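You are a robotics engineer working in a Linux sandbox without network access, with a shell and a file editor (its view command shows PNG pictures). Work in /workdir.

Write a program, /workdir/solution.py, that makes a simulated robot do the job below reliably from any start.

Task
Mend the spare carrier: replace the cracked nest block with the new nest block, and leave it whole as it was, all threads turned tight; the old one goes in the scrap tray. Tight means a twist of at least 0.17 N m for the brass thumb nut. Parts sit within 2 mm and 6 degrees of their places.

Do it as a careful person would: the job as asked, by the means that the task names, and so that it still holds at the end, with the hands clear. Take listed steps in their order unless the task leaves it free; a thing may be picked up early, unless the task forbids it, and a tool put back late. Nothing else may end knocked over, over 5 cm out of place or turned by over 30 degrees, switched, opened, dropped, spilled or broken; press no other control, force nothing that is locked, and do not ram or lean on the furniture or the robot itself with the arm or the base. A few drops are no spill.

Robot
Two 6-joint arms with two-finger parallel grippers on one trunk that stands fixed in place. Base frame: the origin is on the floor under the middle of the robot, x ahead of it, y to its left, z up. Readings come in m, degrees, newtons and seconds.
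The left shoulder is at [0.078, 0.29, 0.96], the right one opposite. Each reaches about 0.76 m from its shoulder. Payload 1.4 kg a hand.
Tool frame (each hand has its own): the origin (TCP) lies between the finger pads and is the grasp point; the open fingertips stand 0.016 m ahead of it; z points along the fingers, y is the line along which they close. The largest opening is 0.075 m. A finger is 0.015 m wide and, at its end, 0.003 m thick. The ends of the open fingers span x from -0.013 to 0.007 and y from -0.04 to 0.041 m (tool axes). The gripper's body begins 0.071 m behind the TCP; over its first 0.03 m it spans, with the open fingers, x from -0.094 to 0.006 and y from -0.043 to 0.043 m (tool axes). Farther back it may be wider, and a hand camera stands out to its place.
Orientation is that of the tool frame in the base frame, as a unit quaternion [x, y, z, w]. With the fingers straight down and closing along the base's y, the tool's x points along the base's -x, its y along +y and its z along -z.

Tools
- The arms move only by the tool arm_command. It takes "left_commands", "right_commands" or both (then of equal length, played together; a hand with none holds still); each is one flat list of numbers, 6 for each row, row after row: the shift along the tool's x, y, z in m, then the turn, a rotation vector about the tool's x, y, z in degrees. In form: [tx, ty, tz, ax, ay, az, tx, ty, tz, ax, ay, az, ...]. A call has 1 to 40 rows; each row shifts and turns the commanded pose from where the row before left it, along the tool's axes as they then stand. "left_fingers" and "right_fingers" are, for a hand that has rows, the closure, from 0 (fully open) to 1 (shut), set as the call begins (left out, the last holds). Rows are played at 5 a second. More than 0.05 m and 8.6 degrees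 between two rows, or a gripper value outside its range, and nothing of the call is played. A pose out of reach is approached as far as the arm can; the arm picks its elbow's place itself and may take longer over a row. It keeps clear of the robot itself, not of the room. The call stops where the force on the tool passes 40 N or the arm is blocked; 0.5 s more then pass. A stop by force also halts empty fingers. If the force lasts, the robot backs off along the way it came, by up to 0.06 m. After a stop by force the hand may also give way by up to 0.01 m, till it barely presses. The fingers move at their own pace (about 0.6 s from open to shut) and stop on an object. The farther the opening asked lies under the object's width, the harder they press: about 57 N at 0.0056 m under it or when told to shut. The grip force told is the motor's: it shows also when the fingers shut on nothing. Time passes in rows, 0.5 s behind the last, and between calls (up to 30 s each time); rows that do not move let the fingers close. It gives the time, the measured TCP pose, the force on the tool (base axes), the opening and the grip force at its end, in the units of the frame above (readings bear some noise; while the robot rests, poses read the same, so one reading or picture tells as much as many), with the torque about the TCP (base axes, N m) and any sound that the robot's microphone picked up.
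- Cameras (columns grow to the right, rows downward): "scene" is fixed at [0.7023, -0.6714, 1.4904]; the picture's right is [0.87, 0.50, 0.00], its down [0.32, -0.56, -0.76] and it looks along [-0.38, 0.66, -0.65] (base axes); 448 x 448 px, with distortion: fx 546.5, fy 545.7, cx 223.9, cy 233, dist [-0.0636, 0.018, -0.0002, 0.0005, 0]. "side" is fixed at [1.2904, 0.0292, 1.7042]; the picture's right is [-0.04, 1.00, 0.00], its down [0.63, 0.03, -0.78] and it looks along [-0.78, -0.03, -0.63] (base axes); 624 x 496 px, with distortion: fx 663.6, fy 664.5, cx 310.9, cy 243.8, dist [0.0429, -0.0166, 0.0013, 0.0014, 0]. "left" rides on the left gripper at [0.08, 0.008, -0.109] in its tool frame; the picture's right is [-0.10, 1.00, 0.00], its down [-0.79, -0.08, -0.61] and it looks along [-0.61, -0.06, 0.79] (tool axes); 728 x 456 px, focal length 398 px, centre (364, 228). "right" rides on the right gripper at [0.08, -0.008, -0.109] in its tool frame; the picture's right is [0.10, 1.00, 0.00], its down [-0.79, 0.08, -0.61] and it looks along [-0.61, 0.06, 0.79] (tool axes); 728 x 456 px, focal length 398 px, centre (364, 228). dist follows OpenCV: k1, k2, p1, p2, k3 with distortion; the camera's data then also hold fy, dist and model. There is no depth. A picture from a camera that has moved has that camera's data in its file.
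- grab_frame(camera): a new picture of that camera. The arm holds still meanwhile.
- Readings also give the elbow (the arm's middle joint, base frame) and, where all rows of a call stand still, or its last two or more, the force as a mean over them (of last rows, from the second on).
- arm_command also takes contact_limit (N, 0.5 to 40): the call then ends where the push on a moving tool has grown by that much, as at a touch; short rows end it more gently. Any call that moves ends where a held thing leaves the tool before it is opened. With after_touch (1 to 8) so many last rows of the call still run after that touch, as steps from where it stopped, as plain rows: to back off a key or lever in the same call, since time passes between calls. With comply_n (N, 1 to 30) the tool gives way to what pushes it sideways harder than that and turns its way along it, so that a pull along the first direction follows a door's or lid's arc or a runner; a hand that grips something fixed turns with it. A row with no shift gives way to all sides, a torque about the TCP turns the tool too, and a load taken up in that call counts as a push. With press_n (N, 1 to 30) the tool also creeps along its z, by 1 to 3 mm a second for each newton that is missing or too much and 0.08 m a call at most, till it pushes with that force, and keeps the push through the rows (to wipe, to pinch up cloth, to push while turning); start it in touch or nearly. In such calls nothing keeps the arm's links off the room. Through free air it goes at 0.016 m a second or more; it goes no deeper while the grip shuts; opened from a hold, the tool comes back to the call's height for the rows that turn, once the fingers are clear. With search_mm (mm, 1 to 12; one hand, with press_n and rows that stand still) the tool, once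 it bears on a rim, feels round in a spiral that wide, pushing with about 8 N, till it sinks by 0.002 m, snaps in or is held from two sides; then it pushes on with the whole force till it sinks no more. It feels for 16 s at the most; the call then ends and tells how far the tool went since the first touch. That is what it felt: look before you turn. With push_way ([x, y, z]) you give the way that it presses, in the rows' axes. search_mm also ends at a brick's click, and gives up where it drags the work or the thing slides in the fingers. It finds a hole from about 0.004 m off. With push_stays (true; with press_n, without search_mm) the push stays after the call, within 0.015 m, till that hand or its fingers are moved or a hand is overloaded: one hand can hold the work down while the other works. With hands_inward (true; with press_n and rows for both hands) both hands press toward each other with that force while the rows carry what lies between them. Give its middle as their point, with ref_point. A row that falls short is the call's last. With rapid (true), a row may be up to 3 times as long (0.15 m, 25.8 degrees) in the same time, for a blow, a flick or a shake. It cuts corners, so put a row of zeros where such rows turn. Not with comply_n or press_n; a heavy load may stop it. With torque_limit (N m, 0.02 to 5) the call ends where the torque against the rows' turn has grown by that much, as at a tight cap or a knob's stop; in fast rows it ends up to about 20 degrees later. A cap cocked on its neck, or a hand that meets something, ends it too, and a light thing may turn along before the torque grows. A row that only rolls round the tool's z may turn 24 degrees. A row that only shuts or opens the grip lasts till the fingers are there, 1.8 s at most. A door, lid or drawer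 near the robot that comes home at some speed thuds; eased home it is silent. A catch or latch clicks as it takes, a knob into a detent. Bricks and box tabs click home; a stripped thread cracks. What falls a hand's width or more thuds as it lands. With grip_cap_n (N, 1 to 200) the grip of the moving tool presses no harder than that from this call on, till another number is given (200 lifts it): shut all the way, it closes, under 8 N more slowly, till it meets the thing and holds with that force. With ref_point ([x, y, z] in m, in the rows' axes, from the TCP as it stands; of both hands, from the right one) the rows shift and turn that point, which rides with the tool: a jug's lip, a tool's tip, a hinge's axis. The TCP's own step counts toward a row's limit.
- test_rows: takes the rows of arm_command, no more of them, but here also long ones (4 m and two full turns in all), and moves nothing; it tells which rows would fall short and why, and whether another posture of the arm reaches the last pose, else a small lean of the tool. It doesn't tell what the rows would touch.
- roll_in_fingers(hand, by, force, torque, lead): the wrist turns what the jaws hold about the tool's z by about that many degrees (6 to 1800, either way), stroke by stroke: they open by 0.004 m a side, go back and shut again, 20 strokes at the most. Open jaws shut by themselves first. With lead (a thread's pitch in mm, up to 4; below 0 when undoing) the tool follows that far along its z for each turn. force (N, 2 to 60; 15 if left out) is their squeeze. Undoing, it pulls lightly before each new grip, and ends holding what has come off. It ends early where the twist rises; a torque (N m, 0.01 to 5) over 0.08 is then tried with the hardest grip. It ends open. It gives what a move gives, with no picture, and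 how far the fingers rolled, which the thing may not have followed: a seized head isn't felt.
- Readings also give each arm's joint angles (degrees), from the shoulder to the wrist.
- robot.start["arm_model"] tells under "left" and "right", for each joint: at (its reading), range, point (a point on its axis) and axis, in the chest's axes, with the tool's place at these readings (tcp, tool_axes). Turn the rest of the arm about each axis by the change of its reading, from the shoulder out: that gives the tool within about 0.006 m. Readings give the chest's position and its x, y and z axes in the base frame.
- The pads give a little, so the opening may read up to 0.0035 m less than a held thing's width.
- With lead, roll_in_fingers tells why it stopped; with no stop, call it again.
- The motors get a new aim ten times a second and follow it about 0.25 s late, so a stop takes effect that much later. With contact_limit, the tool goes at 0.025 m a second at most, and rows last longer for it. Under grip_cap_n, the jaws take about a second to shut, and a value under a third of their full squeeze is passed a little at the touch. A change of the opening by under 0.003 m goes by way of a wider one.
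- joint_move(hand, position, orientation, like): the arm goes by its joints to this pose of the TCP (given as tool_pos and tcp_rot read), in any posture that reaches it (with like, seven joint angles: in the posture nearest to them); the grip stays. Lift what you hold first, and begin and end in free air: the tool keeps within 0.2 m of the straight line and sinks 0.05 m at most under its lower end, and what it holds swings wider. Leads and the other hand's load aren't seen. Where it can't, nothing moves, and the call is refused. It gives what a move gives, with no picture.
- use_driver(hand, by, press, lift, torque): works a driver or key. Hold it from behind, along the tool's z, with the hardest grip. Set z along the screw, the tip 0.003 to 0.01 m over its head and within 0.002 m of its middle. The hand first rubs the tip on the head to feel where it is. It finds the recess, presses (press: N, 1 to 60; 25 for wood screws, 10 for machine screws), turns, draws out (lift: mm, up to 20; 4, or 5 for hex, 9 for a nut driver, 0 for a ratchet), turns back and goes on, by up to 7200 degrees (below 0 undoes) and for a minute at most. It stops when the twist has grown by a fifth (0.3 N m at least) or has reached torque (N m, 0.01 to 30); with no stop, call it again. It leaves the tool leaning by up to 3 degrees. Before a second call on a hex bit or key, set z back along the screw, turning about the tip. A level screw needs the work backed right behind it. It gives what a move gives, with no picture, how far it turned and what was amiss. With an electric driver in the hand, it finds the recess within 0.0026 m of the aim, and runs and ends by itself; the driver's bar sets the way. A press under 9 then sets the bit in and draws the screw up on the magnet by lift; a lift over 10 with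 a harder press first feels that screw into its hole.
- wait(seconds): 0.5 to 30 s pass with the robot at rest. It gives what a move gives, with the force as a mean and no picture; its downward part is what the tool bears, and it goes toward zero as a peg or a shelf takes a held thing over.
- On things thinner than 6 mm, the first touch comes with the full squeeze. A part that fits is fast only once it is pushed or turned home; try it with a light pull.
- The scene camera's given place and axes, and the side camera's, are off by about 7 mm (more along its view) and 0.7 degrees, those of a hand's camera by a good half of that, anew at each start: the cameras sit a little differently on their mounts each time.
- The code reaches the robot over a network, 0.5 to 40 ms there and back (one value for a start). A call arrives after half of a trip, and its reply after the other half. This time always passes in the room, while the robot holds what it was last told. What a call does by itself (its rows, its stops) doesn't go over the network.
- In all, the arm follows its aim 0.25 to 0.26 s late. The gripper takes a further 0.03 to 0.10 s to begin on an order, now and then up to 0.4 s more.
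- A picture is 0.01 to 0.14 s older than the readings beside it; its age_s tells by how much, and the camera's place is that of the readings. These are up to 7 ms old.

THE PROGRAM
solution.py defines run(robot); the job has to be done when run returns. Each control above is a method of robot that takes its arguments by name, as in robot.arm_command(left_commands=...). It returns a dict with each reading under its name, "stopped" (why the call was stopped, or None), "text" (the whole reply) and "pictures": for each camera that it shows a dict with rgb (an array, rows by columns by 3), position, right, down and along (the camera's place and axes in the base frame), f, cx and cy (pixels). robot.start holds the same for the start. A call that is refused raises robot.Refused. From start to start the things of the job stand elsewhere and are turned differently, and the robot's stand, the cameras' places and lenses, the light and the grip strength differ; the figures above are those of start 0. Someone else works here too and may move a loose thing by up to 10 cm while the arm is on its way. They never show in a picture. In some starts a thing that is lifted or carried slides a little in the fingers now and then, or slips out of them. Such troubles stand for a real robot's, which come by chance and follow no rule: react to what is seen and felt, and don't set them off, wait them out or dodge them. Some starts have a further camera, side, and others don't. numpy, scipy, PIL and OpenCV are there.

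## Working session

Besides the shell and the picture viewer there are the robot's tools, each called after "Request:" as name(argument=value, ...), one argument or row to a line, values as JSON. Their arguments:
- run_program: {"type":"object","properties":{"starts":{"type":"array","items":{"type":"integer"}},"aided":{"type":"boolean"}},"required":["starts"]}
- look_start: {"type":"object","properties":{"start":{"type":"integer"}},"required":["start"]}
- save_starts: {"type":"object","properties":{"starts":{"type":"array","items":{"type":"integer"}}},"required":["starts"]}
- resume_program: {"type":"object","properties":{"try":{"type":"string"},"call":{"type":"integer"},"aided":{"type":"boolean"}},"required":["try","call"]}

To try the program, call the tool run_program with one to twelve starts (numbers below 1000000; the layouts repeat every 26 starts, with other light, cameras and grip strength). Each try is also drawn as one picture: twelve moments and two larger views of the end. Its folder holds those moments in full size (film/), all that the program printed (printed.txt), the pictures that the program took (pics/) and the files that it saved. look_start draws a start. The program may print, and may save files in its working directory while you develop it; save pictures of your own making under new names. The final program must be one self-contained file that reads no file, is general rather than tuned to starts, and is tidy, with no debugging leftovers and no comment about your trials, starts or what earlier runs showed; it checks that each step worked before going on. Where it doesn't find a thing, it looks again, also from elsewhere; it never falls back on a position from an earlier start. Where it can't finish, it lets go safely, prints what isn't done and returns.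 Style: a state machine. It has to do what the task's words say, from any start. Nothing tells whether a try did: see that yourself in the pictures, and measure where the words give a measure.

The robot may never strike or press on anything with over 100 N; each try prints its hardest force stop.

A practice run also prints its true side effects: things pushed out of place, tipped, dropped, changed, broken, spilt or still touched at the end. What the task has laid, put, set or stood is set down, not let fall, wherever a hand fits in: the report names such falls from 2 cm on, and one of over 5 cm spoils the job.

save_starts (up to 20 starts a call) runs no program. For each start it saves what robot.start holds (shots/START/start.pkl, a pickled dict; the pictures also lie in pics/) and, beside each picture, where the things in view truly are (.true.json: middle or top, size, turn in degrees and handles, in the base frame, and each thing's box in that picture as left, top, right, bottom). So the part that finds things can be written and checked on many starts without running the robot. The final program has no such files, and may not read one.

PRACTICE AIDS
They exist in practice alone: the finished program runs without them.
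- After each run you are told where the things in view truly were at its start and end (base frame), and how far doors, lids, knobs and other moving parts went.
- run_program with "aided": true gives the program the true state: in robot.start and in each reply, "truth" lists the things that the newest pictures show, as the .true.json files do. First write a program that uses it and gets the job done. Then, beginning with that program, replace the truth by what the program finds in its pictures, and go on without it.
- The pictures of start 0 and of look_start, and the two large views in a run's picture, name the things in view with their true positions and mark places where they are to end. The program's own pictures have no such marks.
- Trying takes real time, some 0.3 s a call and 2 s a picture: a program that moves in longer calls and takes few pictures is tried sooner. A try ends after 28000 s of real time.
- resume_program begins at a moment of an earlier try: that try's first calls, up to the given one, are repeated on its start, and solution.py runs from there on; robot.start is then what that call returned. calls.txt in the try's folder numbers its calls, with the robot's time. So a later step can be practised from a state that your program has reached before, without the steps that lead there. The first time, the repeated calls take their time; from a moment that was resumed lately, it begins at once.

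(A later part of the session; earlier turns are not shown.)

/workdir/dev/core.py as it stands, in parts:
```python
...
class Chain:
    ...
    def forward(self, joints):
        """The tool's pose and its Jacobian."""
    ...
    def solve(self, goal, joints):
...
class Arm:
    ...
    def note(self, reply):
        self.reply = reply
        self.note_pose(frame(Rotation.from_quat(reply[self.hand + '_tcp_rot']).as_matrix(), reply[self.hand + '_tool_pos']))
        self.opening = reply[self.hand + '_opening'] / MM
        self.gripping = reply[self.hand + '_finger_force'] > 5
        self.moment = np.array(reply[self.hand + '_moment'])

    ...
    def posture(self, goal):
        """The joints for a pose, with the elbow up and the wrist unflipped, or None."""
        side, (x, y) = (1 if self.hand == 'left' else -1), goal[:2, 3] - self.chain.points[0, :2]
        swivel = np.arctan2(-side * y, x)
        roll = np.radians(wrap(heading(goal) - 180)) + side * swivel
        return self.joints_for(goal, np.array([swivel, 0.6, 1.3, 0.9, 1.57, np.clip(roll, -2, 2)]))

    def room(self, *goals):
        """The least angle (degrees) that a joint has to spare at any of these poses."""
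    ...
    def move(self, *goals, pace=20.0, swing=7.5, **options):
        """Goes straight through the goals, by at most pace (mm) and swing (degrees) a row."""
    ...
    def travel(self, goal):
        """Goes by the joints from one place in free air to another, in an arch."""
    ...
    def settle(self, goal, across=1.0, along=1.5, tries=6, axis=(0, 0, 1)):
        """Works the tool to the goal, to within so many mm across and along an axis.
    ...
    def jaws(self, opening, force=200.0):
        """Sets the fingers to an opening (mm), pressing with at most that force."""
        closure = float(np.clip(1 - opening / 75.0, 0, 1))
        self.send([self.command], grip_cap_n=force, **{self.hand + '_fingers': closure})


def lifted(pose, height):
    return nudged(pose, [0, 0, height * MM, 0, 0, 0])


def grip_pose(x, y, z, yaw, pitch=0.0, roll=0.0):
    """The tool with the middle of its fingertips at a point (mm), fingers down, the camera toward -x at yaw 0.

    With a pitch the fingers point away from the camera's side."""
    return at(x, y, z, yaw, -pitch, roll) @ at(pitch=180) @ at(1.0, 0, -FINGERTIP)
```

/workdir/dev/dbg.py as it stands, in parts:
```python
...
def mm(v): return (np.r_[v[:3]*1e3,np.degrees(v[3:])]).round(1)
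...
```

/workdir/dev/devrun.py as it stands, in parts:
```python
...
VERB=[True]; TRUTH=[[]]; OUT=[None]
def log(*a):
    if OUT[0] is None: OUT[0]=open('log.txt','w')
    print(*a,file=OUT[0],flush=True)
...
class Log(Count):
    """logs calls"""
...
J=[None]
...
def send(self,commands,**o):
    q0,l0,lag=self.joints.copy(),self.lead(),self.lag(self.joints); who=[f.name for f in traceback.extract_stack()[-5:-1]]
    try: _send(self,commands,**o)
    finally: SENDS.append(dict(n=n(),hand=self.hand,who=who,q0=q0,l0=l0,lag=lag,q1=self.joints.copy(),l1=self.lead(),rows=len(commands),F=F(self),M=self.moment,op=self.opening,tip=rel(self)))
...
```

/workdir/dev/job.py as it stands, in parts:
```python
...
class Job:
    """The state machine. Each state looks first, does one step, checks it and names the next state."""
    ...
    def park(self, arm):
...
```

```bash
cd /workdir; sed -n 440,910p dev/job.py
```

```text
        self.hold_at(at(-36, 0, CARRY), 1.5)
        for _ in range(4):
            self.hold_at(at(0, 0, CARRY), 1.5)
            for _ in range(4):
                self.see_held()
                miss = offset(arm.pose @ self.in_hand, self.carrier)
                if np.hypot(*miss[:2]) + 0.55 * abs(miss[5]) < 0.9 and miss[2] < 12.5:
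                    break
                self.hold_at(at(0, 0, 10.5), 0.45)
            if self.press_home():
                break
        else:
            self.carry(self.carrier @ at(0, 0, CARRY), self.carrier @ at(LANE, 0, CARRY), pace=6)
            raise Trouble('the new block does not go on to the pins')
        self.set_down(self.carrier)
        view = self.bench.see(arm)
        self.block = self.bench.block_near(view, NEW, [self.carrier @ at(z=z) for z in (0, 4, 8)], 5, spread(3, 4, 4, 3))
        if self.block is None or not self.seated(self.block):
            raise Trouble('the new block is not seen sitting flat on the pins')
        return self.new_seated()

    def new_seated(self):
        self.bench.parts['block'] = BLOCK, np.eye(4)
        self.done('seat the new block')
        self.end = 1
        return 'swing_in'

    def swing_in(self):
        """Lifts a strap, swings its toe over the block and lowers its heel into the support."""
        self.swing(0.0, STRAP_FOOT)
        return 'tighten'

    def tighten(self):
        """Runs a thumb nut down, and then turns it by steps till the twist is felt to be enough."""
        grasp = self.reach_nut(-1)
        self.run_nut(grasp, 0.3)
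        self.snug(grasp)
        self.nut.tight = True
        self.leave_nut(grasp)
        if self.nuts[-self.end].tight:
            return 'inspect'
        self.end = -self.end
        return 'swing_in'

    def inspect(self):
        """Looks at each end of the carrier, and goes back to a clamp that has shifted."""
        bench = self.bench
        for self.end in (self.end, -self.end):
            arm = self.use(OWN_HAND[self.end])
            arm.jaws(33)
            arm.travel(self.heel_pose(self.plan_heel(), 0, 40))
            view = bench.see(arm)
            angle, height = bench.strap_state(view, self.end)
            if abs(angle) > 5.5 or abs(height - STRAP_FOOT) > 2:
                print('inspect: a strap lies at %.0f degrees and %.0f mm' % (angle, height))
                return 'loosen'
        block = bench.block_near(view, NEW, [self.carrier], 4, spread(3, 3, 3, 3))
        if block is None or not self.seated(block):
            raise Trouble('the new block is not seen in its place')
        self.done('clamp it and tighten the nuts')
        return 'finish'

    # ------------------------------------------------------------ the nuts

    def plan_turns(self):
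        """The hand, pitch and range of yaw with which the nut is best turned."""
        plans = []
        for hand in OWN_HAND[self.end], OWN_HAND[-self.end]:
            carrier = self.bench.known.get(hand, self.bench.carrier)
            for pitch in (10, 15, 20, 25):
                yaws = []
                for yaw in range(-170, 171, 5):
                    poses = (carrier @ grip_pose(0, self.end * STUD, z, yaw, pitch) for z in (HOVER - 4, 28))
                    yaws = yaws + [yaw] if all(self.arms[hand].room(pose) > ROOM + 2 for pose in poses) else []
                    if len(yaws) > 8:
                        worth = yaws[-1] - yaws[0] - 5 * pitch + 40 * (hand == self.arm.hand)
                        plans.append((worth, hand, pitch, float(yaws[0]), float(yaws[-1])))
        if not plans:
            raise Trouble('a thumb nut is out of reach')
        return max(plans)[1:]

    def nut_pose(self, grasp, yaw, above=0.0):
        height = STRAP_TOP + max(self.nut.rise, 0) + 4.5 + 8 * np.sin(np.radians(grasp.pitch)) + above
        return self.carrier @ grip_pose(0, self.end * STUD, height, yaw, grasp.pitch)

    def reach_nut(self, way):
        """Puts the open fingers round the nut, ready for a stroke: way is 1 to undo it and -1 to do it up."""
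        for _ in range(3):
            hand, pitch, low, high = self.plan_turns()
            informed = hand in self.bench.known
            arm = self.use(hand)
            if informed:
                break
        grasp = SimpleNamespace(pitch=pitch, way=way, yaw=0.0)
        grasp.start, grasp.stop = (low, high)[::way]
        self.bench.unsure.add(('nut', self.end))
        arm.jaws(39)
        for grasp.yaw in (grasp.stop, (low + high) / 2, grasp.start):
            arm.travel(self.carrier @ grip_pose(0, self.end * STUD, HOVER - 4, grasp.yaw, pitch))
            view = self.bench.see(arm)
        self.nut.seen(self.bench.nut_rise(view, self.end))
        arm.settle(self.nut_pose(grasp, grasp.yaw, 16), 2, 3)
        arm.move(self.nut_pose(grasp, grasp.yaw), pace=5)
        return grasp

    def leave_nut(self, grasp):
        self.bench.parts['nut', self.end] = NUT, at(0, self.end * STUD, STRAP_TOP + self.nut.rise)
        self.bench.unsure.discard(('nut', self.end))
        self.arm.move(self.carrier @ grip_pose(0, self.end * STUD, HOVER, grasp.yaw, grasp.pitch), pace=10)

    def roll(self, grasp, yaw, holding, **options):
        """Turns the hand about the stud: with the thread if it holds the nut, else in a low arch."""
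        count, turn = int(abs(yaw - grasp.yaw) / (16 if holding else 20)) + 1, yaw - grasp.yaw
        poses = [self.nut_pose(grasp, grasp.yaw + share * turn,
                               share * turn / 360 * PITCH if holding else 2 * min(1, 4 * share, 4 * (1 - share)))
                 for share in np.arange(1, count + 1) / count]
        before = self.arm.joints[5]
        try:
            self.arm.move(*poses, swing=24, **options)
        except Trouble:
            turn = np.sign(turn) * abs(np.degrees(self.arm.joints[5] - before))
            raise
        finally:
            grasp.yaw += turn
            self.nut.turned(turn * holding)

    def take_nut(self, grasp, yaw, force):
        if abs(grasp.yaw - yaw) > 1:
            self.roll(grasp, yaw, False)
        self.arm.settle(self.nut_pose(grasp, yaw), 2.2, 1.7, 4)
        self.arm.jaws(0, force)
        if not 20.5 < self.arm.opening < 26:
            raise Trouble('the fingers shut to %.0f mm, not on the nut' % self.arm.opening)

    def run_nut(self, grasp, goal):
        """Turns the nut, stroke by stroke, to a height over its seat."""
        for _ in range(30):
            wanted = (goal - self.nut.rise) * grasp.way / PITCH * 360
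            if wanted < 30:
                return
            self.take_nut(grasp, grasp.start, NUT_GRIP)
            self.roll(grasp, grasp.start + grasp.way * min(wanted, abs(grasp.stop - grasp.start)), True)
            self.arm.jaws(39)
            self.nut.seen(self.bench.nut_rise(self.bench.see(self.arm), self.end))
        raise Trouble('the thumb nut does not follow the fingers')

    def snug(self, grasp):
        """Tightens by small steps; the twist is the reading less that of the same steps with an empty hand."""
        arm, middle = self.arm, (grasp.start + grasp.stop) / 2
        half = min(45, (grasp.start - grasp.stop) / 2)
        yaws = np.linspace(middle + half, middle - half, 9)
        self.roll(grasp, yaws[0], False)
        arm.settle(self.nut_pose(grasp, yaws[0]), 2.2, 1.7, 4)
        friction = []
        for yaw in yaws[1:]:
            self.roll(grasp, yaw, False, rest=3)
            friction.append(arm.moment[2])
        friction = np.convolve(np.pad(friction, 1, 'edge'), [0.25, 0.5, 0.25], 'valid')
        force = NUT_GRIP
        for _ in range(7):
            self.take_nut(grasp, yaws[0], force)
            twists = [0.0, 0.0]
            for yaw, idle in zip(yaws[1:], friction):
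                self.roll(grasp, yaw, True, rest=3)
                twists.append(arm.moment[2] - idle)
                if np.mean(twists[-2:]) > 1.7 * TIGHT or np.median(twists[-4:]) > 1.3 * TIGHT:
                    arm.jaws(39)
                    if self.bench.nut_rise(self.bench.see(arm), self.end) > 1.0:
                        raise Trouble('the thumb nut is stiff but stands above its seat')
                    self.nut.rise = 0.0
                    return
            arm.jaws(39)
            if np.median(twists) > 0.5 * TIGHT:
                force += 7
        raise Trouble('the thumb nut does not get tight')

    # ------------------------------------------------------------ the straps

    def heel_pose(self, grasp, angle, height):
        """The fingers across a strap's heel, leaning outward so that they keep off the nut."""
        strap = self.carrier @ Bench.strap_pose(self.end, angle, height)
        return strap @ grip_pose(0, grasp.out, grasp.up, -90, grasp.pitch)

    def plan_heel(self):
        for least in (15, ROOM):
            for pitch in (38, 42, 34):
                grasp = SimpleNamespace(pitch=pitch, out=17.2, up=12.6)
                if self.arm.room(*[self.heel_pose(grasp, angle, z) for angle in (0, 45, 90) for z in (0, 40)]) > least:
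                    return grasp
        raise Trouble('a strap clamp is out of reach')

    def swing(self, goal, rest):
        """Takes a strap by its heel, lifts it against the nut, swings it to an angle and lays it down."""
        bench, end = self.bench, self.end
        arm = self.use(OWN_HAND[end])
        grasp = self.plan_heel()
        bench.unsure.add(('strap', end))
        arm.jaws(33)
        angle = wrap(end * heading(bench.parts['strap', end][1]) - 60, 180) + 60
        for _ in range(3):
            arm.travel(self.heel_pose(grasp, angle, 40))
            view, before = bench.see(arm), angle
            angle, height = bench.strap_state(view, end)
            if abs(angle - before) < 15:
                break
        if not self.lies(angle, height, goal, rest):
            top = STRAP_FOOT + self.nut.rise
            self.take_heel(grasp, angle, min(bench.strap_rests(angle) or [height], key=lambda z: abs(z - height)))
            self.turn_heel(grasp, angle, goal, self.lift_heel(grasp, angle, top))
            self.lay_heel(grasp, goal, rest, top)
            arm.jaws(33)
            arm.move(self.heel_pose(grasp, goal, rest + 10) @ at(z=-8), self.heel_pose(grasp, goal, 40), pace=8)
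            angle, height = bench.strap_state(bench.see(arm), end)
        if not self.lies(angle, height, goal, rest):
            raise Trouble('the strap lies at %.0f degrees and %.0f mm, not at %.0f and %.0f' % (angle, height, goal, rest))

    @staticmethod
    def lies(angle, height, goal, rest):
        return abs(angle - goal) < (4.2 if rest else 7) and abs(height - rest) < 2

    def take_heel(self, grasp, angle, height):
        """Grips a strap: above the support's lugs, or on the plate as deep as the lug beside it allows."""
        arm, low = self.arm, height < 5
        if low:
            grasp.out, grasp.up = 20.5, 10.8
        for short in (16, 6):
            near = self.heel_pose(grasp, angle, height) @ at(z=-short)
            arm.move(near, pace=8)
            arm.settle(near, 1.8, 1.5, 4, near[:3, 2])
            self.bench.see(arm)
        grip = self.heel_pose(grasp, angle, height)
        if low:
            arm.move(grip, grip @ at(z=4), pace=3)
            arm.move(arm.pose)
        else:
            arm.move(grip, pace=3)
            arm.settle(grip, 2.0, 0.9, 5)
        if arm.miss(grip)[:3] @ grip[:3, 2] > (4.5 if low else 2.5) * MM:
            raise Trouble('the fingers do not get down beside the strap')
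        arm.jaws(0, STRAP_GRIP)
        self.check_heel()
        self.bench.see(arm)
        grasp.out, grasp.up = offset(arm.pose @ at(-1, 0, FINGERTIP), self.carrier @ Bench.strap_pose(self.end, angle, height))[1:3]

    def check_heel(self):
        if not 16.5 < self.arm.opening < 21:
            raise Trouble('the fingers are %.0f mm apart, not on the strap' % self.arm.opening)

    def heel_height(self, grasp, angle):
        """The held strap's height over the plate, going by the hand."""
        return -self.arm.miss(self.heel_pose(grasp, angle, 0))[2] / MM

    def lift_heel(self, grasp, angle, top):
        """Draws the strap up against the nut; gives the height to aim at for keeping it there."""
        for pull in (7, 11, 15):
            self.arm.move(self.heel_pose(grasp, angle, top + pull), pace=4)
            self.check_heel()
            view = self.bench.see(self.arm)
            if self.bench.held_strap_height(view, self.end, angle, min(top, self.heel_height(grasp, angle))) > top - 1.2:
                return top + pull
        raise Trouble('the strap does not rise to the nut')

    def turn_heel(self, grasp, angle, goal, height):
        """Swings the lifted strap; where its heel first passes a lug, a picture shows if it has caught."""
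        lug = 16 if goal > angle else 66
        for stop in (lug, goal) if min(angle, goal) + 5 < lug < max(angle, goal) - 5 else (goal,):
            before = heading(self.carrier)
            turn = np.linspace(angle, stop, int(abs(stop - angle) / 7) + 2)[1:]
            self.arm.move(*[self.heel_pose(grasp, step, height) for step in turn])
            self.check_heel()
            self.bench.see(self.arm)
            if abs(wrap(heading(self.carrier) - before)) > 5:
                raise Trouble('the carrier turns with the strap')
            angle = stop

    def lay_heel(self, grasp, angle, rest, top):
        """Lowers the strap into its support, rocking it where it stays on a lug; or else
        toward the plate, as far as the fingers have room to open."""
        arm = self.arm
        arm.settle(self.heel_pose(grasp, angle, top - 0.5), 1.2, 2.5, 3)
        if not rest:
            arm.move(self.heel_pose(grasp, angle, 4), pace=4)
            arm.settle(self.heel_pose(grasp, angle, 4), 2, 2.5, 3)
            return
        for rock in (0, 4, -4, 8, -8):
            arm.move(self.heel_pose(grasp, angle + rock, rest - 3), pace=4)
            if rock:
                arm.move(self.heel_pose(grasp, angle, rest - 3), pace=4)
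            if self.heel_height(grasp, angle) < rest + 2:
                break
        arm.settle(self.heel_pose(grasp, angle, rest), 1.2, 3, 2)

    # ------------------------------------------------------------ the blocks

    @staticmethod
    def block_grip(block, pitch):
        """The fingers on the two ends of a block's raised middle."""
        return block @ grip_pose(3, 0, 18, 0, pitch)

    def over(self, block, pitch):
        return self.block_grip(level(block[:2, 3], PLATE + (HOVER - 18) * MM, heading(block)), pitch)

    def in_tray(self, block):
        x, y, z = offset(block, self.tray)[:3]
        return abs(x) < 48 and abs(y) < 60 and z < 20

    def seated(self, block):
        miss = offset(forward_of(block, heading(self.carrier)), self.carrier)
        return (np.abs(miss) < (1.5, 1.5, 1.5, 2, 2.5, 2.5)).all()

    def find_tray(self, near=None):
        """Finds the scrap tray, with the arms out of the way if need be."""
        bench = self.bench
        self.tray = first(bench.spot_tray(view) for view in bench.overviews())
        if self.tray is None and self.in_hand is None:
            for arm in self.arms.values():
                self.park(arm)
            self.tray = first(bench.spot_tray(view) for views in (bench.overviews(), self.sweep()) for view in views)
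        if self.tray is None:
            if self.in_hand is not None:
                self.carry(*self.route(self.carrier @ at(LANE, 0, CARRY)))
            raise Trouble('the scrap tray is not to be seen')

    def find_block(self):
        """Finds a loose block: where it was last, else by the fixed cameras, else by looking along the bench."""
        bench, last, self.block = self.bench, self.block, None
        if last is not None and self.arm.hand not in self.parked:
            self.view_from_above(last)
            self.block = bench.spot_block(self.arm.look(), self.wanted, last)
        if self.block is not None:
            return
        for views in (bench.overviews(), self.cleared(), self.sweep()):
            rough = first(bench.spot_block(view, self.wanted) for view in views)
            if rough is not None:
                self.use(min(self.arms, key=lambda hand: np.linalg.norm(self.arms[hand].chain.points[0, :2] - rough[:2, 3])))
                self.view_from_above(rough)
                self.block = bench.spot_block(self.arm.look(), self.wanted, rough)
                if self.block is not None:
                    return
        raise Trouble('the %s block is not to be seen' % self.wanted)

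    def cleared(self):
        """Pictures from the fixed cameras with both arms out of the way."""
        for arm in self.arms.values():
            self.park(arm)
        yield from self.bench.overviews()

    def see_block(self):
        """The block's pose afresh, from the hand above it."""
        bench, arm = self.bench, self.arm
        if 'block' in bench.parts:
            bench.see(arm)
            return self.carrier @ bench.parts['block'][1]
        view = arm.look()
        poses = [self.block @ at(z=z, yaw=yaw) for z in (-4, 0, 4) for yaw in (-6, -3, 0, 3, 6)]
        pose = bench.block_near(view, self.wanted, poses, 16, spread(8, 4, 2, 4))
        if pose is None:
            raise Trouble('the block is no longer where it was')
        upright = np.degrees(np.arccos(pose[2, 2])) < 4
        return levelled(pose, pose[2, 3]) if upright else pose

    def spot_in_tray(self, arm, tray, in_hand):
        """Where in the scrap tray the arm can best set the block down, or None."""
        spots = []
        for x, y in ((0, 0), (-8, 0), (0, 20), (0, -20), (-8, 20), (-8, -20)):
            for yaw in range(-75, 76, 15):
                spot = level(apply(forward_of(tray), (x * MM, y * MM, 0))[:2], TABLE + TRAY_FLOOR_HEIGHT * MM, yaw)
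                room = arm.room(*[lifted(spot, z) @ inv(in_hand) for z in (0, 55)])
                if room > ROOM:
                    spots.append((min(room, 18) - 0.3 * abs(x) - 0.1 * abs(y) - 0.03 * abs(yaw), len(spots), spot))
        return max(spots)[2] if spots else None

    def plan_pick(self):
        """The hand, its pitch and its heading for taking the block, and whether it gets to the goal with it."""
        plans = []
        for hand, arm in self.arms.items():
            carrier = self.bench.known.get(hand, self.bench.carrier)
            for block in (self.block, self.block @ at(yaw=180)):
                for pitch in (28, 33, 38):
                    grip = self.block_grip(block, pitch)
                    room = arm.room(grip, self.over(block, pitch))
                    camera = offset(grip @ arm.mount, carrier)
                    if room < ROOM or camera[2] < 75 and np.hypot(camera[0], abs(camera[1]) - STUD) < 55:
                        continue
                    in_hand = inv(grip) @ block
                    if self.wanted == OLD:
                        direct = self.spot_in_tray(arm, self.tray, in_hand) is not None
                    else:
                        direct = arm.room(*[carrier @ at(z=z) @ inv(in_hand) for z in (0, 38)]) > ROOM
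                    worth = 100 * direct + min(room, 15) - pitch + 5 * (hand == self.arm.hand) - 0.05 * abs(heading(block))
                    plans.append((worth, hand, pitch, heading(block), direct))
        if not plans:
            raise Trouble('the block is out of reach')
        return max(plans)[1:]

    def route(self, goal):
        """Poses for a held block that lead to a goal round the front of the nuts, or else over them."""
        start = self.arm.pose @ self.in_hand
        (x0, y0), (x1, y1) = offset(start, self.carrier)[:2], offset(goal, self.carrier)[:2]
        turn = heading(self.carrier)
        if np.hypot(x1 - x0, y1 - y0) < 30 or min(abs(y0), abs(y1)) > 115 and y0 * y1 > 0:
            return [goal]
        between = abs(x0) < 25 and abs(y0) < 5 and abs(wrap(heading(start) - turn)) < 6
        if not between and x0 > LANE + 10 and abs(y0) < 125:
            high = PLATE + 0.05
            return [level(start[:2, 3], high, heading(start)), level(goal[:2, 3], high, heading(goal)), goal]
        height = max(start[2, 3], goal[2, 3]) if not between else PLATE + CARRY * MM
        above = level(start[:2, 3], height, heading(start))
        entry = level(apply(self.carrier, (LANE * MM, np.clip(y0, -125, 125) * MM, 0))[:2], height, turn)
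        leave = level(apply(self.carrier, (LANE * MM, np.clip(y1, -100, 100) * MM, 0))[:2], goal[2, 3], turn)
        return [above, entry, leave, goal]

    def carry(self, *poses, pace=14.0):
        """Moves the held block through poses, and checks that it is still held."""
        arm = self.arm
        try:
            arm.move(*[pose @ inv(self.in_hand) for pose in poses], pace=pace)
        finally:
            self.block = arm.pose @ self.in_hand
        if not self.holds_block():
            raise Trouble('the block has slipped out of the fingers')

    def hold_at(self, pose, within):
        """Brings the held block to a pose on the carrier; from too low down it goes up first."""
        goal, held = self.carrier @ pose, self.arm.pose @ self.in_hand
        x, y, z = offset(held, goal)[:3]
        self.carry(*[lifted(held, 2 - z)] * bool(z < -1.5 and np.hypot(x, y) > 3), goal, pace=6)
        self.arm.settle(goal @ inv(self.in_hand), within, 1.2)

    def measure_in_hand(self, view):
        """Finds how the block sits in the fingers, where it may have slid or tipped."""
        tool = self.arm.pose
        held = tool @ self.in_hand
        pinch = inv(held) @ tool @ at(z=8)
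        poses = [held @ pinch @ at(pitch=pitch) @ inv(pinch) @ at(z=z) for pitch in range(-18, 19, 3) for z in (-6, -3, 0, 3)]
        sigma = np.r_[np.array([4, 1.0, 4]) * MM, np.radians([1.5, 6, 1.5])]
        pose, share, count = view.match(BLOCK, poses, 6, sigma)
        if share < 0.45 or count < 40:
            raise Trouble('the block is not seen in the fingers')
        self.in_hand = inv(view.pose @ inv(self.arm.mount)) @ pose

    def see_held(self):
        view = self.arm.look()
        self.measure_in_hand(view)
        self.bench.see(self.arm, view, [(BLOCK, self.arm.pose @ self.in_hand)])

    def press_home(self):
        """Lowers the block from just over the pins, circling a little if it does not sink; tells if it is down."""
        for radius in (0, 1.2, 2.4):
            circle = [at(radius * np.cos(a), radius * np.sin(a), 2) for a in np.arange(8 * (radius > 0)) * np.pi / 4]
            self.carry(*[self.carrier @ pose for pose in circle + [at(z=-3)]], pace=2.5)
            if offset(self.block, self.carrier)[2] < 3:
                self.see_held()
                miss = offset(self.arm.pose @ self.in_hand, self.carrier)
                if miss[2] < 2 and np.abs(miss[3:5]).max() < 3:
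                    return True
        return False

    def set_down(self, spot):
        """Presses the block lightly on to what bears it, lets go and lifts the hand clear."""
        arm = self.arm
        self.carry(lifted(spot, -3), pace=3)
        arm.move(arm.pose)
        arm.jaws(57)
        self.in_hand = None
        arm.move(lifted(arm.pose, 20), pace=7)
        self.back_off(arm)


def run(robot):
    Job(robot).run()
```

```bash
cd /workdir; cat solution.py; cat runs/024_start5/printed.txt | head -40; cat runs/024_start5/log.txt | head -30; tail -5 runs/023_start5/calls.txt | cut -c1-600
```

```text
import sys; sys.path.append('/workdir/dev')
from devrun import *
np.set_printoptions(linewidth=200,suppress=True)
def band(arm,name):
    """mean of forward and backward lead of each joint"""
    q=arm.joints.copy(); L=[]
    for s in (1,-1,1,-1,1):
        d=np.radians([1.5,3,3,2.5,2.5,2.5])*s*np.array([1,1,-1,1,1,1])
        c=arm.chain.solve(arm.command,arm.joints)
        arm.send([arm.chain.forward(c+(q+d-c)*k/8)[0] for k in range(1,9)]+[arm.chain.forward(q+d)[0]]*2)
        L.append(arm.chain.solve(arm.command,arm.joints)-arm.motors)
    L=np.array(L[1:]); m=L.mean(0); J=arm.chain.forward(q)[1]
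    arm.move(nudged(arm.chain.forward(q)[0],arm.correction(q)))
    log(name,'mid',np.degrees(m).round(2),'half',np.degrees(abs(L[0::2].mean(0)-L[1::2].mean(0))/2).round(2),'cart',mm(J@m),'sd',np.degrees(abs(L[:2]-L[2:]).mean(0)).round(2))
def run(robot):
    j=Job(Log(robot)); J[0]=j; VERB[0]=False
    a=j.arms['left']
    log(robot.test_rows(left_commands=[0,0,0,0,0,0])['text'])
    log(robot.test_rows(left_commands=[-0.9,0,0,0,0,0])['text'])
    for arm in j.arms.values(): j.park(arm)
    log(a.reply['text'])
    band(a,'park')
    P=lambda yaw: grip_pose(410,-37,915,yaw,10)
    a.travel(P(-45)); band(a,'work'); band(a,'work')
    for rep in range(2):
        for k in range(12):
            a.move(*[P(y) for y in np.linspace(-45,35,6)],swing=24); a.jaws(39); a.move(*[P(y) for y in np.linspace(35,-125,10)],swing=24); a.jaws(23); a.move(*[P(y) for y in np.linspace(-125,-45,6)],swing=24)
        band(a,'rolled')
    for k in range(3):
        a.anchor(); log(a.reply['text'][:600]); band(a,'anchored')
Traceback (most recent call last):
  File "solution.py", line 27, in run
    a.move(*[P(y) for y in np.linspace(-45,35,6)],swing=24); a.jaws(39); a.move(*[P(y) for y in np.linspace(35,-125,10)],swing=24); a.jaws(23); a.move(*[P(y) for y in np.linspace(-125,-45,6)],swing=24)
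    ~~~~~~^^^^^^^^^^^^^^^^^^^^^^^^^^^^^^^^^^^^^^^^^^^^^^^^^
  File "/workdir/dev/core.py", line 652, in move
    self.follow(path[1:], rapid=swing > 8, **options)
    ~~~~~~~~~~~^^^^^^^^^^^^^^^^^^^^^^^^^^^^^^^^^^^^^^
  File "/workdir/dev/core.py", line 637, in follow
    self.send(commands + commands[-1:] * rest, **options)
    ~~~~~~~~~^^^^^^^^^^^^^^^^^^^^^^^^^^^^^^^^^^^^^^^^^^^^
  File "/workdir/dev/devrun.py", line 81, in send
    try: _send(self,commands,**o)
         ~~~~~^^^^^^^^^^^^^^^^^^^
  File "/workdir/dev/core.py", line 607, in send
    raise Trouble('the %s arm stopped short: %s' % (self.hand, self.reply['stopped'] or 'out of reach'))
core.Trouble: the left arm stopped short: out of reach
every row is in reach
left hand would fall short: row 1 (row 1: joint 4 at its end (1 is at the shoulder); short by 0.868 m and 0.0 degrees; no clear posture reaches the last pose from here)
clock: 4.3
left_tool_pos: [0.2451, 0.4726, 1.012]
left_tcp_rot: [-0.26, 0.96, 0.026, 0.098]
left_contact_force: [0.4, -0.5, -0.2]
left_moment: [-0.01, 0.0, 0.01]
left_opening: 0.0749
left_finger_force: 0.1
left_joint angles: [-42.6, -4.8, 0.0, 101.1, 72.4, 87.4, -12.0]
left_elbow: [0.0579, 0.298, 1.2229]
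right_tool_pos: [0.2857, -0.1738, 1.0214]
right_tcp_rot: [-0.006, 1.0, -0.002, 0.002]
right_contact_force: [-0.2, -0.7, 0.4]
right_moment: [0.01, -0.01, 0.0]
right_opening: 0.0749
right_finger_force: 0.1
right_joint angles: [25.3, 6.2, 0.0, 88.6, 85.1, 90.3, 24.7]
right_elbow: [0.1038, -0.2789, 1.222]
chest position: [0.0002, 0.0, 0.9602]
chest axes: [[1.0, 0.0, 0.0], [0.0, 1.0, 0.0], [0.0, 0.0, 1.0]]
park mid [-0.01 -0.07 -0.08 -0.1  -0.06  0.01] half [0.25 0.72 0.89 0.69 0.63 0.74] cart [ 0.6  0.3  0.6  0.1 -0.2  0. ] sd [0.13 0.22 0.36 0.13 0.02 0.08]
work mid [-0.18 -0.66  0.81 -0.55 -0.15 -0.11] half [0.4  1.24 0.05 0.33 0.73 0.66] cart [ 1.   0.7  1.9 -0.4 -0.2  0. ] sd [0.11 0.24 0.65 0.56 0.13 0.23]
work mid [ 0.01 -0.37  0.14 -0.27  0.03 -0.08] half [0.35 1.46 0.45 0.5  0.64 0.62] cart [ 0.7 -0.5  2.4 -0.3 -0.4 -0.1] sd [0.11 0.72 1.42 0.92 0.11 0.04]
   STOP call 24 None | clock: 54.1 left_opening: 0.0749 left_finger_force: 0.0 left hand out of reach, approached as far as the arm can: row 6 (row 6: joint 4 at its end (1 is at the shoulder); short by 0.003 m and 8.0 degrees) right_opening: 0.0749 right_finger_force: 0.0
475 633.1 s arm_command
476 634.1 s arm_command
477 634.1 s grab_frame
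478 635.9 s arm_command
479 639.5 s arm_command
```

```bash
cd /workdir; cat > solution.py <<'EOF'
import sys; sys.path.append('/workdir/dev')
from devrun import *
np.set_printoptions(linewidth=200,suppress=True)
def probe(arm,q,name):
    L=[]
    for s in (1,-1,1,-1):
        d=np.radians([3,5,5,4,4,4])*s*np.array([1,-1,1,1,1,1])
        c=arm.chain.solve(arm.command,arm.joints)
        arm.send([arm.chain.forward(c+(q+d-c)*k/4)[0] for k in range(1,5)]+[arm.chain.forward(q+d*(1-k/8))[0] for k in range(0,9)]+[arm.chain.forward(q)[0]]*2)
        L.append(q-arm.motors)
    L=np.array(L); m=L.mean(0); J=arm.chain.forward(q)[1]
    log('%-10s'%name,'t %4.0f'%arm.reply['clock'],'mid',np.degrees(m).round(2),'half',np.degrees(abs(L[0::2].mean(0)-L[1::2].mean(0))/2).round(2),'cart',mm(J@m),'sd',np.degrees(abs(L[:2]-L[2:]).mean(0)).round(2))
def run(robot):
    j=Job(Log(robot)); J[0]=j; VERB[0]=False
    a=j.arms['left']
    for arm in j.arms.values(): j.park(arm)
    P=lambda yaw: grip_pose(400,170,905,yaw,14)
    a.travel(P(-20)); q=a.posture(P(-20)); log(np.degrees(q), [a.room(P(y)) for y in (-100,-20,60)])
    def anchor():
        g=a.chain.forward(q)[0]
        a.note(a.robot.joint_move(hand='left',position=g[:3,3].tolist(),like=list(a.reply['left_joint angles']),orientation=Rotation.from_matrix(g[:3,:3]).as_quat().tolist())); a.command=g
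    probe(a,q,'start'); probe(a,q,'start')
    anchor(); probe(a,q,'anchored')
    for rep in range(2):
        for k in range(10):
            a.move(*[P(y) for y in np.linspace(-20,60,6)],swing=24); a.move(*[P(y) for y in np.linspace(60,-100,10)],swing=24); a.move(*[P(y) for y in np.linspace(-100,-20,6)],swing=24)
        probe(a,q,'rolled')
    anchor(); probe(a,q,'anchored')
    for k in range(10): a.jaws(39); a.jaws(0,30)
    probe(a,q,'jaws'); a.jaws(39)
    for k in range(6): a.note(a.robot.wait(seconds=30))
    probe(a,q,'waited')
    for k in range(6): a.travel(grip_pose(250,470,1000,30,12)); a.travel(P(-20))
    probe(a,q,'travelled')
    anchor(); probe(a,q,'anchored')
    for k in range(20):
        a.move(lifted(P(-20),8*(k%2)),pace=4); a.settle(lifted(P(-20),8*(k%2)),0.5,0.5,3)
    probe(a,q,'settled')
    anchor(); probe(a,q,'anchored')
EOF
```

```text
(no output)
```

Request:
run_program(
  starts=[5,3],
)

```text
start 5: the program ran to its end; ended at 621 s after 219 calls; force stops 0; side effects: none; picture: runs/025_start5/film.png
truly, at the start (base frame, m): new nest block middle [0.512, 0.151, 0.814], turned 78.0 degrees; strap clamp middle [0.418, -0.038, 0.838], turned -90.0 degrees; strap clamp middle [0.418, -0.142, 0.838], turned -90.0 degrees; brass thumb nut middle [0.418, -0.038, 0.851], turned -90.0 degrees; brass thumb nut middle [0.418, -0.142, 0.851], turned -90.0 degrees; cracked nest block middle [0.418, -0.09, 0.836], turned -90.0 degrees; scrap tray top [0.418, -0.3, 0.804], turned -90.0 degrees; spare carrier middle [0.418, -0.09, 0.828], turned -90.0 degrees; spare part tray middle [0.418, 0.115, 0.804], turned -90.0 degrees; scrap tray middle [0.418, -0.3, 0.816], turned -90.0 degrees; timer dial middle [0.594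, -0.18, 0.859], turned to -60.0 degrees (shut -60.0, open 60.0); start button middle [0.592, -0.275, 0.853], slid to -0.0 (shut 0.0, open 0.003); emergency stop button middle [0.61, 0.128, 0.881], slid to 0.0 (shut 0.0, open 0.007); feed button middle [0.594, 0.195, 0.855], slid to -0.0 (shut 0.0, open 0.003); return button middle [0.594, 0.248, 0.855], slid to -0.0 (shut 0.0, open 0.003); red reject box middle [0.634, -0.075, 0.817], turned -93.0 degrees
truly, at the end (base frame, m): new nest block middle [0.512, 0.151, 0.814], turned 78.0 degrees; strap clamp middle [0.418, -0.038, 0.838], turned -90.0 degrees; strap clamp middle [0.418, -0.142, 0.838], turned -90.0 degrees; brass thumb nut middle [0.418, -0.038, 0.851], turned -90.0 degrees; brass thumb nut middle [0.418, -0.142, 0.851], turned -90.0 degrees; cracked nest block middle [0.418, -0.09, 0.836], turned -90.0 degrees; scrap tray top [0.418, -0.3, 0.804], turned -90.0 degrees; spare part tray middle [0.418, 0.115, 0.804], turned -90.0 degrees; feed button middle [0.594, 0.195, 0.855], slid to -0.0 (shut 0.0, open 0.003); emergency stop button middle [0.61, 0.128, 0.881], slid to 0.0 (shut 0.0, open 0.007); return button middle [0.594, 0.248, 0.855], slid to -0.0 (shut 0.0, open 0.003); nest switch middle [0.645, 0.25, 0.861], turned to 0.0 degrees (shut 0.0, open 90.0); test button middle [0.592, 0.345, 0.843], slid to -0.0 (shut 0.0, open 0.003); spare carrier middle [0.418, -0.09, 0.828], turned -90.0 degrees; store button middle [0.592, 0.378, 0.843], slid to -0.0 (shut 0.0, open 0.003); green pass box middle [0.63, 0.025, 0.817], turned -88.0 degrees
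truly, parts that move: timer dial turns from -60 (shut) to 60 (open) degrees: -60 at the start, -60 to -60 on the way, -60 at the end; start button slides from 0 (shut) to 3 (open) mm: -0 at the start, -0 to -0 on the way, -0 at the end; emergency stop button slides from 0 (shut) to 7 (open) mm: 0 at the start, 0 to 0 on the way, 0 at the end; feed button slides from 0 (shut) to 3 (open) mm: -0 at the start, -0 to -0 on the way, -0 at the end; return button slides from 0 (shut) to 3 (open) mm: -0 at the start, -0 to -0 on the way, -0 at the end; trim dial turns from -90 (shut) to 90 (open) degrees: 0 at the start, 0 to 0 on the way, 0 at the end; store button slides from 0 (shut) to 3 (open) mm: -0 at the start, -0 to -0 on the way, -0 at the end; test button slides from 0 (shut) to 3 (open) mm: -0 at the start, -0 to -0 on the way, -0 at the end

start 3: the program ran to its end; ended at 620 s after 222 calls; force stops 0; side effects: none; picture: runs/025_start3/film.png
truly, at the start (base frame, m): new nest block middle [0.375, 0.133, 0.814], turned -93.0 degrees; strap clamp middle [0.468, -0.038, 0.838], turned -90.0 degrees; strap clamp middle [0.468, -0.142, 0.838], turned -90.0 degrees; brass thumb nut middle [0.468, -0.038, 0.851], turned -90.0 degrees; brass thumb nut middle [0.468, -0.142, 0.851], turned -90.0 degrees; cracked nest block middle [0.468, -0.09, 0.836], turned -90.0 degrees; scrap tray top [0.468, -0.3, 0.804], turned -90.0 degrees; scrap tray middle [0.468, -0.3, 0.816], turned -90.0 degrees; spare carrier middle [0.468, -0.09, 0.828], turned -90.0 degrees; spare part tray middle [0.468, 0.115, 0.804], turned -90.0 degrees; start button middle [0.642, -0.275, 0.853], slid to -0.0 (shut 0.0, open 0.003); timer dial middle [0.644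, -0.18, 0.859], turned to -60.0 degrees (shut -60.0, open 60.0); emergency stop button middle [0.66, 0.128, 0.881], slid to 0.0 (shut 0.0, open 0.007); feed button middle [0.644, 0.195, 0.855], slid to -0.0 (shut 0.0, open 0.003); curing box middle [0.715, -0.225, 0.828], turned -90.0 degrees
truly, at the end (base frame, m): new nest block middle [0.375, 0.133, 0.814], turned -93.0 degrees; strap clamp middle [0.468, -0.038, 0.838], turned -90.0 degrees; strap clamp middle [0.468, -0.142, 0.838], turned -90.0 degrees; brass thumb nut middle [0.468, -0.038, 0.851], turned -90.0 degrees; brass thumb nut middle [0.468, -0.142, 0.851], turned -90.0 degrees; cracked nest block middle [0.468, -0.09, 0.836], turned -90.0 degrees; scrap tray top [0.468, -0.3, 0.804], turned -90.0 degrees; spare part tray middle [0.468, 0.115, 0.804], turned -90.0 degrees; feed button middle [0.644, 0.195, 0.855], slid to -0.0 (shut 0.0, open 0.003); emergency stop button middle [0.66, 0.128, 0.881], slid to 0.0 (shut 0.0, open 0.007); spare carrier middle [0.468, -0.09, 0.828], turned -90.0 degrees; green pass box middle [0.68, 0.025, 0.817], turned -88.0 degrees; scrap tray middle [0.468, -0.3, 0.816], turned -90.0 degrees; trim dial middle [0.65, 0.432, 0.849], turned to 0.0 degrees (shut -90.0, open 90.0); red reject box middle [0.684, -0.075, 0.817], turned -93.0 degrees; tester hood middle [0.768, 0.395, 0.868], turned to -0.0 degrees (shut 0.0, open 105.0)
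truly, parts that move: start button slides from 0 (shut) to 3 (open) mm: -0 at the start, -0 to -0 on the way, -0 at the end; timer dial turns from -60 (shut) to 60 (open) degrees: -60 at the start, -60 to -60 on the way, -60 at the end; emergency stop button slides from 0 (shut) to 7 (open) mm: 0 at the start, 0 to 0 on the way, 0 at the end; feed button slides from 0 (shut) to 3 (open) mm: -0 at the start, -0 to -0 on the way, -0 at the end; trim dial turns from -90 (shut) to 90 (open) degrees: 0 at the start, 0 to 0 on the way, 0 at the end; nest switch turns from 0 (shut) to 90 (open) degrees: 0 at the start, 0 to 0 on the way, 0 at the end; tester hood turns from 0 (shut) to 105 (open) degrees: -0 at the start, -0 to -0 on the way, -0 at the end
```

```bash
cd /workdir; cat runs/025_start5/log.txt; cat runs/025_start3/log.txt
```

```text
[20.93 16.88 98.35 50.77 90.23  0.92] [np.float64(24.222742928420665), np.float64(37.226775193298934), np.float64(23.70779735063116)]
start      t   24 mid [ 0.01 -0.14 -0.13 -0.07  0.14 -0.  ] half [0.35 1.15 0.86 0.76 0.72 0.74] cart [ 1.1 -0.1  1.4  0.  -0.4  0. ] sd [0.08 0.13 0.3  0.15 0.22 0.15]
start      t   39 mid [ 0.13 -0.13 -0.31 -0.01  0.16  0.14] half [0.45 1.   0.72 0.81 0.75 0.75] cart [ 1.5 -1.   2.2 -0.  -0.5  0. ] sd [0.18 0.3  0.36 0.19 0.11 0.23]
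anchored   t   54 mid [-0.07 -0.09 -0.22 -0.13  0.06 -0.05] half [0.4  1.17 0.87 0.86 0.72 0.64] cart [ 1.9 -0.   1.6 -0.1 -0.4  0. ] sd [0.19 0.09 0.13 0.13 0.15 0.23]
rolled     t  135 mid [ 0.08 -0.17 -0.29  0.11  0.27  0.02] half [0.45 1.12 0.85 0.64 0.7  0.82] cart [ 1.1 -0.1  2.3  0.1 -0.4  0. ] sd [0.09 0.22 0.3  0.29 0.18 0.06]
rolled     t  216 mid [ 0.31 -0.71  0.25 -0.24  0.45  0.23] half [0.38 1.26 1.   0.71 0.65 0.64] cart [-0.1 -0.9  3.1  0.1 -0.8  0. ] sd [0.06 0.27 0.17 0.02 0.06 0.04]
anchored   t  231 mid [ 0.04 -0.37  0.05 -0.02  0.12  0.03] half [0.47 0.98 0.59 0.87 0.76 0.74] cart [ 0.1  0.   2.  -0.  -0.4  0. ] sd [0.1  0.23 0.12 0.13 0.09 0.11]
   [93] jaws 0 -> 0.0 tip None F [ 5.2 -0.8 -0.5]
   [95] jaws 0 -> 0.0 tip None F [ 5.1 -1.2 -0.7]
   [97] jaws 0 -> 0.6 tip None F [ 4.2 -0.8 -1. ]
   [99] jaws 0 -> 0.0 tip None F [ 4.2 -0.1 -0.7]
   [101] jaws 0 -> 0.0 tip None F [ 5.1 -1.6 -0.1]
   [103] jaws 0 -> 0.0 tip None F [ 5.1 -0.6 -0.5]
   [105] jaws 0 -> 0.6 tip None F [ 4.1 -1.1 -0.4]
   [107] jaws 0 -> 0.0 tip None F [ 4.8 -2.5 -0.7]
   [109] jaws 0 -> 0.0 tip None F [ 4.9 -0.8 -0.3]
   [111] jaws 0 -> 0.0 tip None F [ 5.4 -0.9 -0.3]
jaws       t  275 mid [ 0.06 -0.12 -0.35  0.02  0.2   0.07] half [0.39 1.29 1.03 0.66 0.7  0.75] cart [ 1.7 -0.5  2.3  0.  -0.5  0.1] sd [0.18 0.11 0.11 0.11 0.24 0.19]
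waited     t  474 mid [ 0.03 -0.23 -0.2  -0.1   0.1   0.05] half [0.5  1.04 0.83 0.73 0.76 0.8 ] cart [ 1.5 -0.5  2.3 -0.1 -0.5  0. ] sd [0.13 0.23 0.25 0.14 0.15 0.17]
travelled  t  521 mid [ 0.09  0.05 -0.54  0.06  0.18  0.16] half [0.36 1.04 0.71 0.88 0.69 0.67] cart [ 2.2 -1.   2.1 -0.  -0.4  0.1] sd [0.14 0.17 0.12 0.1  0.11 0.17]
anchored   t  536 mid [ 0.09 -0.27 -0.04 -0.08  0.21  0.18] half [0.51 1.07 0.76 0.83 0.7  0.79] cart [ 0.7 -0.3  1.8  0.  -0.4  0.1] sd [0.09 0.24 0.15 0.04 0.08 0.03]
   [149] settle miss [ 0.1 -0.2  0.3 -0.   0.1 -0.1] F [ 4.9 -1.3  1.8]
   [153] settle miss [-1.   0.6  1.   0.1  0.1  0. ] F [ 1.5  0.6 -0.7]
   [157] settle miss [0.3 0.2 0.  0.1 0.1 0.1] F [0.3 0.2 0.2]
   [161] settle miss [-1.   0.4 -1.   0.   0.1 -0. ] F [-0.1 -0.1 -1.3]
   [162] settle miss [ 0.3  0.2 -0.3  0.1  0.1  0.1] F [ 3.3 -0.6  2.5]
   [166] settle miss [-0.1  0.2  0.  -0.  -0.2 -0. ] F [-3.3  1.8 -2.4]
   [167] settle miss [-0.1 -0.3 -0.4 -0.1  0.1 -0.1] F [ 2.6 -1.5  2.2]
   [171] settle miss [ 0.1 -0.3 -0.3 -0.1 -0.1 -0. ] F [-0.8 -0.7 -2.1]
   [175] settle miss [ 0.2  0.3 -0.6  0.1 -0.   0. ] F [-1.   0.1  0.3]
   [179] settle miss [-0.3  0.2  0.2 -0.  -0.1 -0. ] F [-1.6  0.7 -3.1]
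   [183] settle miss [-0.  -0.1 -0.6  0.   0.1 -0. ] F [-3.8  1.5 -1.6]
   [185] settle miss [-0.4  0.1 -0.2 -0.   0.  -0. ] F [ 3.9 -1.  -1.5]
   [189] settle miss [ 0.3 -0.2  0.8  0.   0.1 -0. ] F [ 1.4 -1.3  1.5]
   [190] settle miss [ 0.2 -0.   0.4 -0.1 -0.2  0. ] F [-3.2  2.  -3.5]
   [191] settle miss [ 0.3 -0.3 -0.4  0.   0.2 -0. ] F [ 3.1 -0.6  1.7]
   [195] settle miss [-0.6  0.2 -1.  -0.   0.  -0. ] F [-3.7  1.9 -3.6]
   [199] settle miss [ 0.2  0.1 -1.2  0.1  0.1  0. ] F [-0.1  0.   0.7]
   [202] settle miss [-0.1  0.1 -0.1 -0.  -0.1 -0. ] F [-3.6  1.2 -3.1]
   [206] settle miss [ 1.5 -0.9 -0.5 -0.2 -0.1 -0.1] F [-1.   1.2  1.1]
   [210] settle miss [ 0.1  0.4  0.8  0.1 -0.1  0. ] F [-1.9 -0.3 -1.2]
settled    t  606 mid [ 0.07 -0.13 -0.2  -0.11  0.11  0.06] half [0.41 1.04 0.71 0.83 0.71 0.69] cart [ 1.4 -0.7  1.7 -0.1 -0.4  0. ] sd [0.06 0.1  0.18 0.04 0.05 0.05]
anchored   t  621 mid [ 0.1  -0.33  0.14 -0.08  0.17  0.06] half [0.34 1.16 0.93 0.69 0.69 0.71] cart [-0.2 -0.1  1.3  0.  -0.3 -0. ] sd [0.16 0.22 0.2  0.12 0.14 0.  ]
[20.91 16.93 98.28 50.78 90.22  0.89] [np.float64(24.20047357208301), np.float64(37.2158007054495), np.float64(23.6911618810097)]
start      t   24 mid [-0.03 -0.17 -0.15  0.02  0.07  0.02] half [0.33 1.12 0.63 0.77 0.68 0.67] cart [ 0.9  0.1  1.7 -0.  -0.3  0.1] sd [0.1  0.19 0.21 0.24 0.16 0.05]
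start      t   38 mid [ 0.08  0.   -0.5   0.16  0.13  0.13] half [0.27 1.15 0.95 0.43 0.65 0.61] cart [ 1.7 -0.9  2.3 -0.  -0.4  0.1] sd [0.09 0.04 0.27 0.23 0.09 0.09]
anchored   t   53 mid [ 0.04 -0.07 -0.18 -0.12  0.04  0.09] half [0.3  0.93 0.69 0.65 0.71 0.63] cart [ 1.3 -0.7  1.2 -0.1 -0.3  0.1] sd [0.04 0.32 0.37 0.27 0.17 0.14]
rolled     t  133 mid [ 0.11 -0.67  0.26 -0.08  0.27  0.08] half [0.14 1.01 0.7  0.64 0.54 0.5 ] cart [-0.5  0.3  2.8  0.1 -0.5  0. ] sd [0.15 0.35 0.55 0.42 0.24 0.15]
rolled     t  214 mid [ 0.06 -1.26  0.88 -0.25  0.44  0.09] half [0.26 1.19 0.98 0.49 0.6  0.52] cart [-2.1  1.7  3.5  0.2 -0.7  0.1] sd [0.06 0.27 0.39 0.15 0.18 0.21]
anchored   t  228 mid [ 0.04 -0.19 -0.1  -0.11  0.01  0.07] half [0.31 1.12 0.75 0.63 0.71 0.67] cart [ 0.9 -0.6  1.6 -0.1 -0.4  0. ] sd [0.18 0.21 0.37 0.33 0.08 0.22]
   [93] jaws 0 -> 0.0 tip None F [ 6.6 -2.2 -0.1]
   [95] jaws 0 -> 0.0 tip None F [ 6.8 -1.6  0. ]
   [97] jaws 0 -> 0.0 tip None F [ 4.2 -1.6  0. ]
   [99] jaws 0 -> 0.0 tip None F [ 4.9 -1.7 -0.3]
   [101] jaws 0 -> 0.0 tip None F [ 5.3 -1.3  0.5]
   [103] jaws 0 -> 0.0 tip None F [ 4.2 -1.9 -0.6]
   [105] jaws 0 -> 0.0 tip None F [ 4.2 -1.2 -0.3]
   [107] jaws 0 -> 0.0 tip None F [ 4.9 -0.5 -0.1]
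   [109] jaws 0 -> 0.0 tip None F [ 4.9 -1.4  0. ]
   [111] jaws 0 -> 0.0 tip None F [ 2.9 -0.9 -0.4]
jaws       t  273 mid [ 0.07 -0.11 -0.31  0.12  0.04  0.13] half [0.46 1.09 0.81 0.63 0.75 0.73] cart [ 0.9 -0.8  2.  -0.1 -0.3  0.1] sd [0.14 0.25 0.15 0.2  0.15 0.13]
waited     t  471 mid [ 0.1  -0.12 -0.44  0.22  0.02  0.13] half [0.33 1.23 0.89 0.61 0.72 0.69] cart [ 1.1 -1.2  2.7 -0.1 -0.3  0. ] sd [0.13 0.18 0.36 0.24 0.26 0.04]
travelled  t  518 mid [ 0.19  0.01 -0.78  0.42  0.1   0.22] half [0.36 1.15 0.94 0.57 0.77 0.71] cart [ 1.7 -1.8  3.4 -0.1 -0.3  0. ] sd [0.01 0.49 0.64 0.41 0.13 0.16]
anchored   t  533 mid [ 0.03 -0.26 -0.11  0.1   0.07  0.05] half [0.35 1.14 0.83 0.64 0.73 0.65] cart [ 0.3 -0.1  2.  -0.  -0.3  0. ] sd [0.37 0.34 0.51 0.25 0.13 0.29]
   [151] settle miss [ 0.2  0.6 -0.2  0.1  0.2  0.1] F [ 0.3 -0.3 -1.1]
   [155] settle miss [-0.6  0.2  0.1 -0.   0.1  0. ] F [ 2.6 -0.3 -0.9]
   [159] settle miss [-1.2  1.  -1.7  0.3  0.4  0.1] F [-3.9  1.3 -1.6]
   [163] settle miss [-0.9  0.4 -1.2  0.   0.1  0.1] F [-2.3  0.7 -3.3]
   [167] settle miss [ 0.6 -0.1  0.2  0.   0.1 -0. ] F [-1.8  0.9 -0.4]
   [171] settle miss [ 0.6 -0.  -0.2  0.  -0.3  0.1] F [-1.7  1.7 -1.8]
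   [175] settle miss [-0.5 -0.2  0.1  0.1  0.3 -0.1] F [-1.2  1.5 -0.1]
   [176] settle miss [ 0.   0.1 -0.3 -0.1 -0.1  0. ] F [-3.3  2.6 -2.1]
   [180] settle miss [-0.2  0.2  0.2  0.1  0.2 -0. ] F [-2.3  1.1 -1.6]
   [184] settle miss [-0.1 -0.1 -0.2  0.1 -0.1 -0. ] F [-3.5  1.4 -2.6]
   [188] settle miss [ 0.1 -0.6 -0.8 -0.   0.  -0. ] F [-6.   1.4 -2.5]
   [189] settle miss [-0.1 -0.2  0.4  0.1 -0.  -0. ] F [-0.1 -0.4 -2.5]
   [192] settle miss [-0.2 -0.   0.3 -0.1  0.1  0.1] F [ 0.4 -0.7  1.1]
   [196] settle miss [-1.2  0.4  0.3  0.1  0.2  0.1] F [ 0.6 -0.5 -0.1]
   [200] settle miss [ 0.3 -0.1 -0.6  0.1  0.1 -0. ] F [-4.2  1.2 -2.2]
   [204] settle miss [ 0.5 -0.2  0.2 -0.1 -0.3  0.1] F [-0.6  0.2 -0.8]
   [208] settle miss [ 0.7 -0.   0.7 -0.1  0.  -0. ] F [ 1.2 -1.4  1.9]
   [211] settle miss [-0.2 -0.  -0.4 -0.1 -0.1  0. ] F [-2.1  0.8 -3.3]
   [212] settle miss [ 0.3 -0.3  0.1 -0.   0.1 -0.1] F [ 3.  -0.6  2.5]
   [213] settle miss [-0.2  0.4 -0.5  0.1 -0.1  0. ] F [-3.9  1.5 -3.7]
settled    t  605 mid [ 0.01 -0.25 -0.3   0.12 -0.03  0.16] half [0.36 0.94 0.65 0.69 0.69 0.67] cart [ 1.1 -0.7  2.8 -0.2 -0.4  0.1] sd [0.06 0.11 0.25 0.16 0.09 0.13]
anchored   t  620 mid [-0.03 -0.09 -0.34  0.16 -0.02  0.05] half [0.35 1.21 1.05 0.41 0.71 0.62] cart [ 1.1 -0.3  2.1 -0.1 -0.2  0.1] sd [0.23 0.09 0.03 0.15 0.18 0.21]
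```

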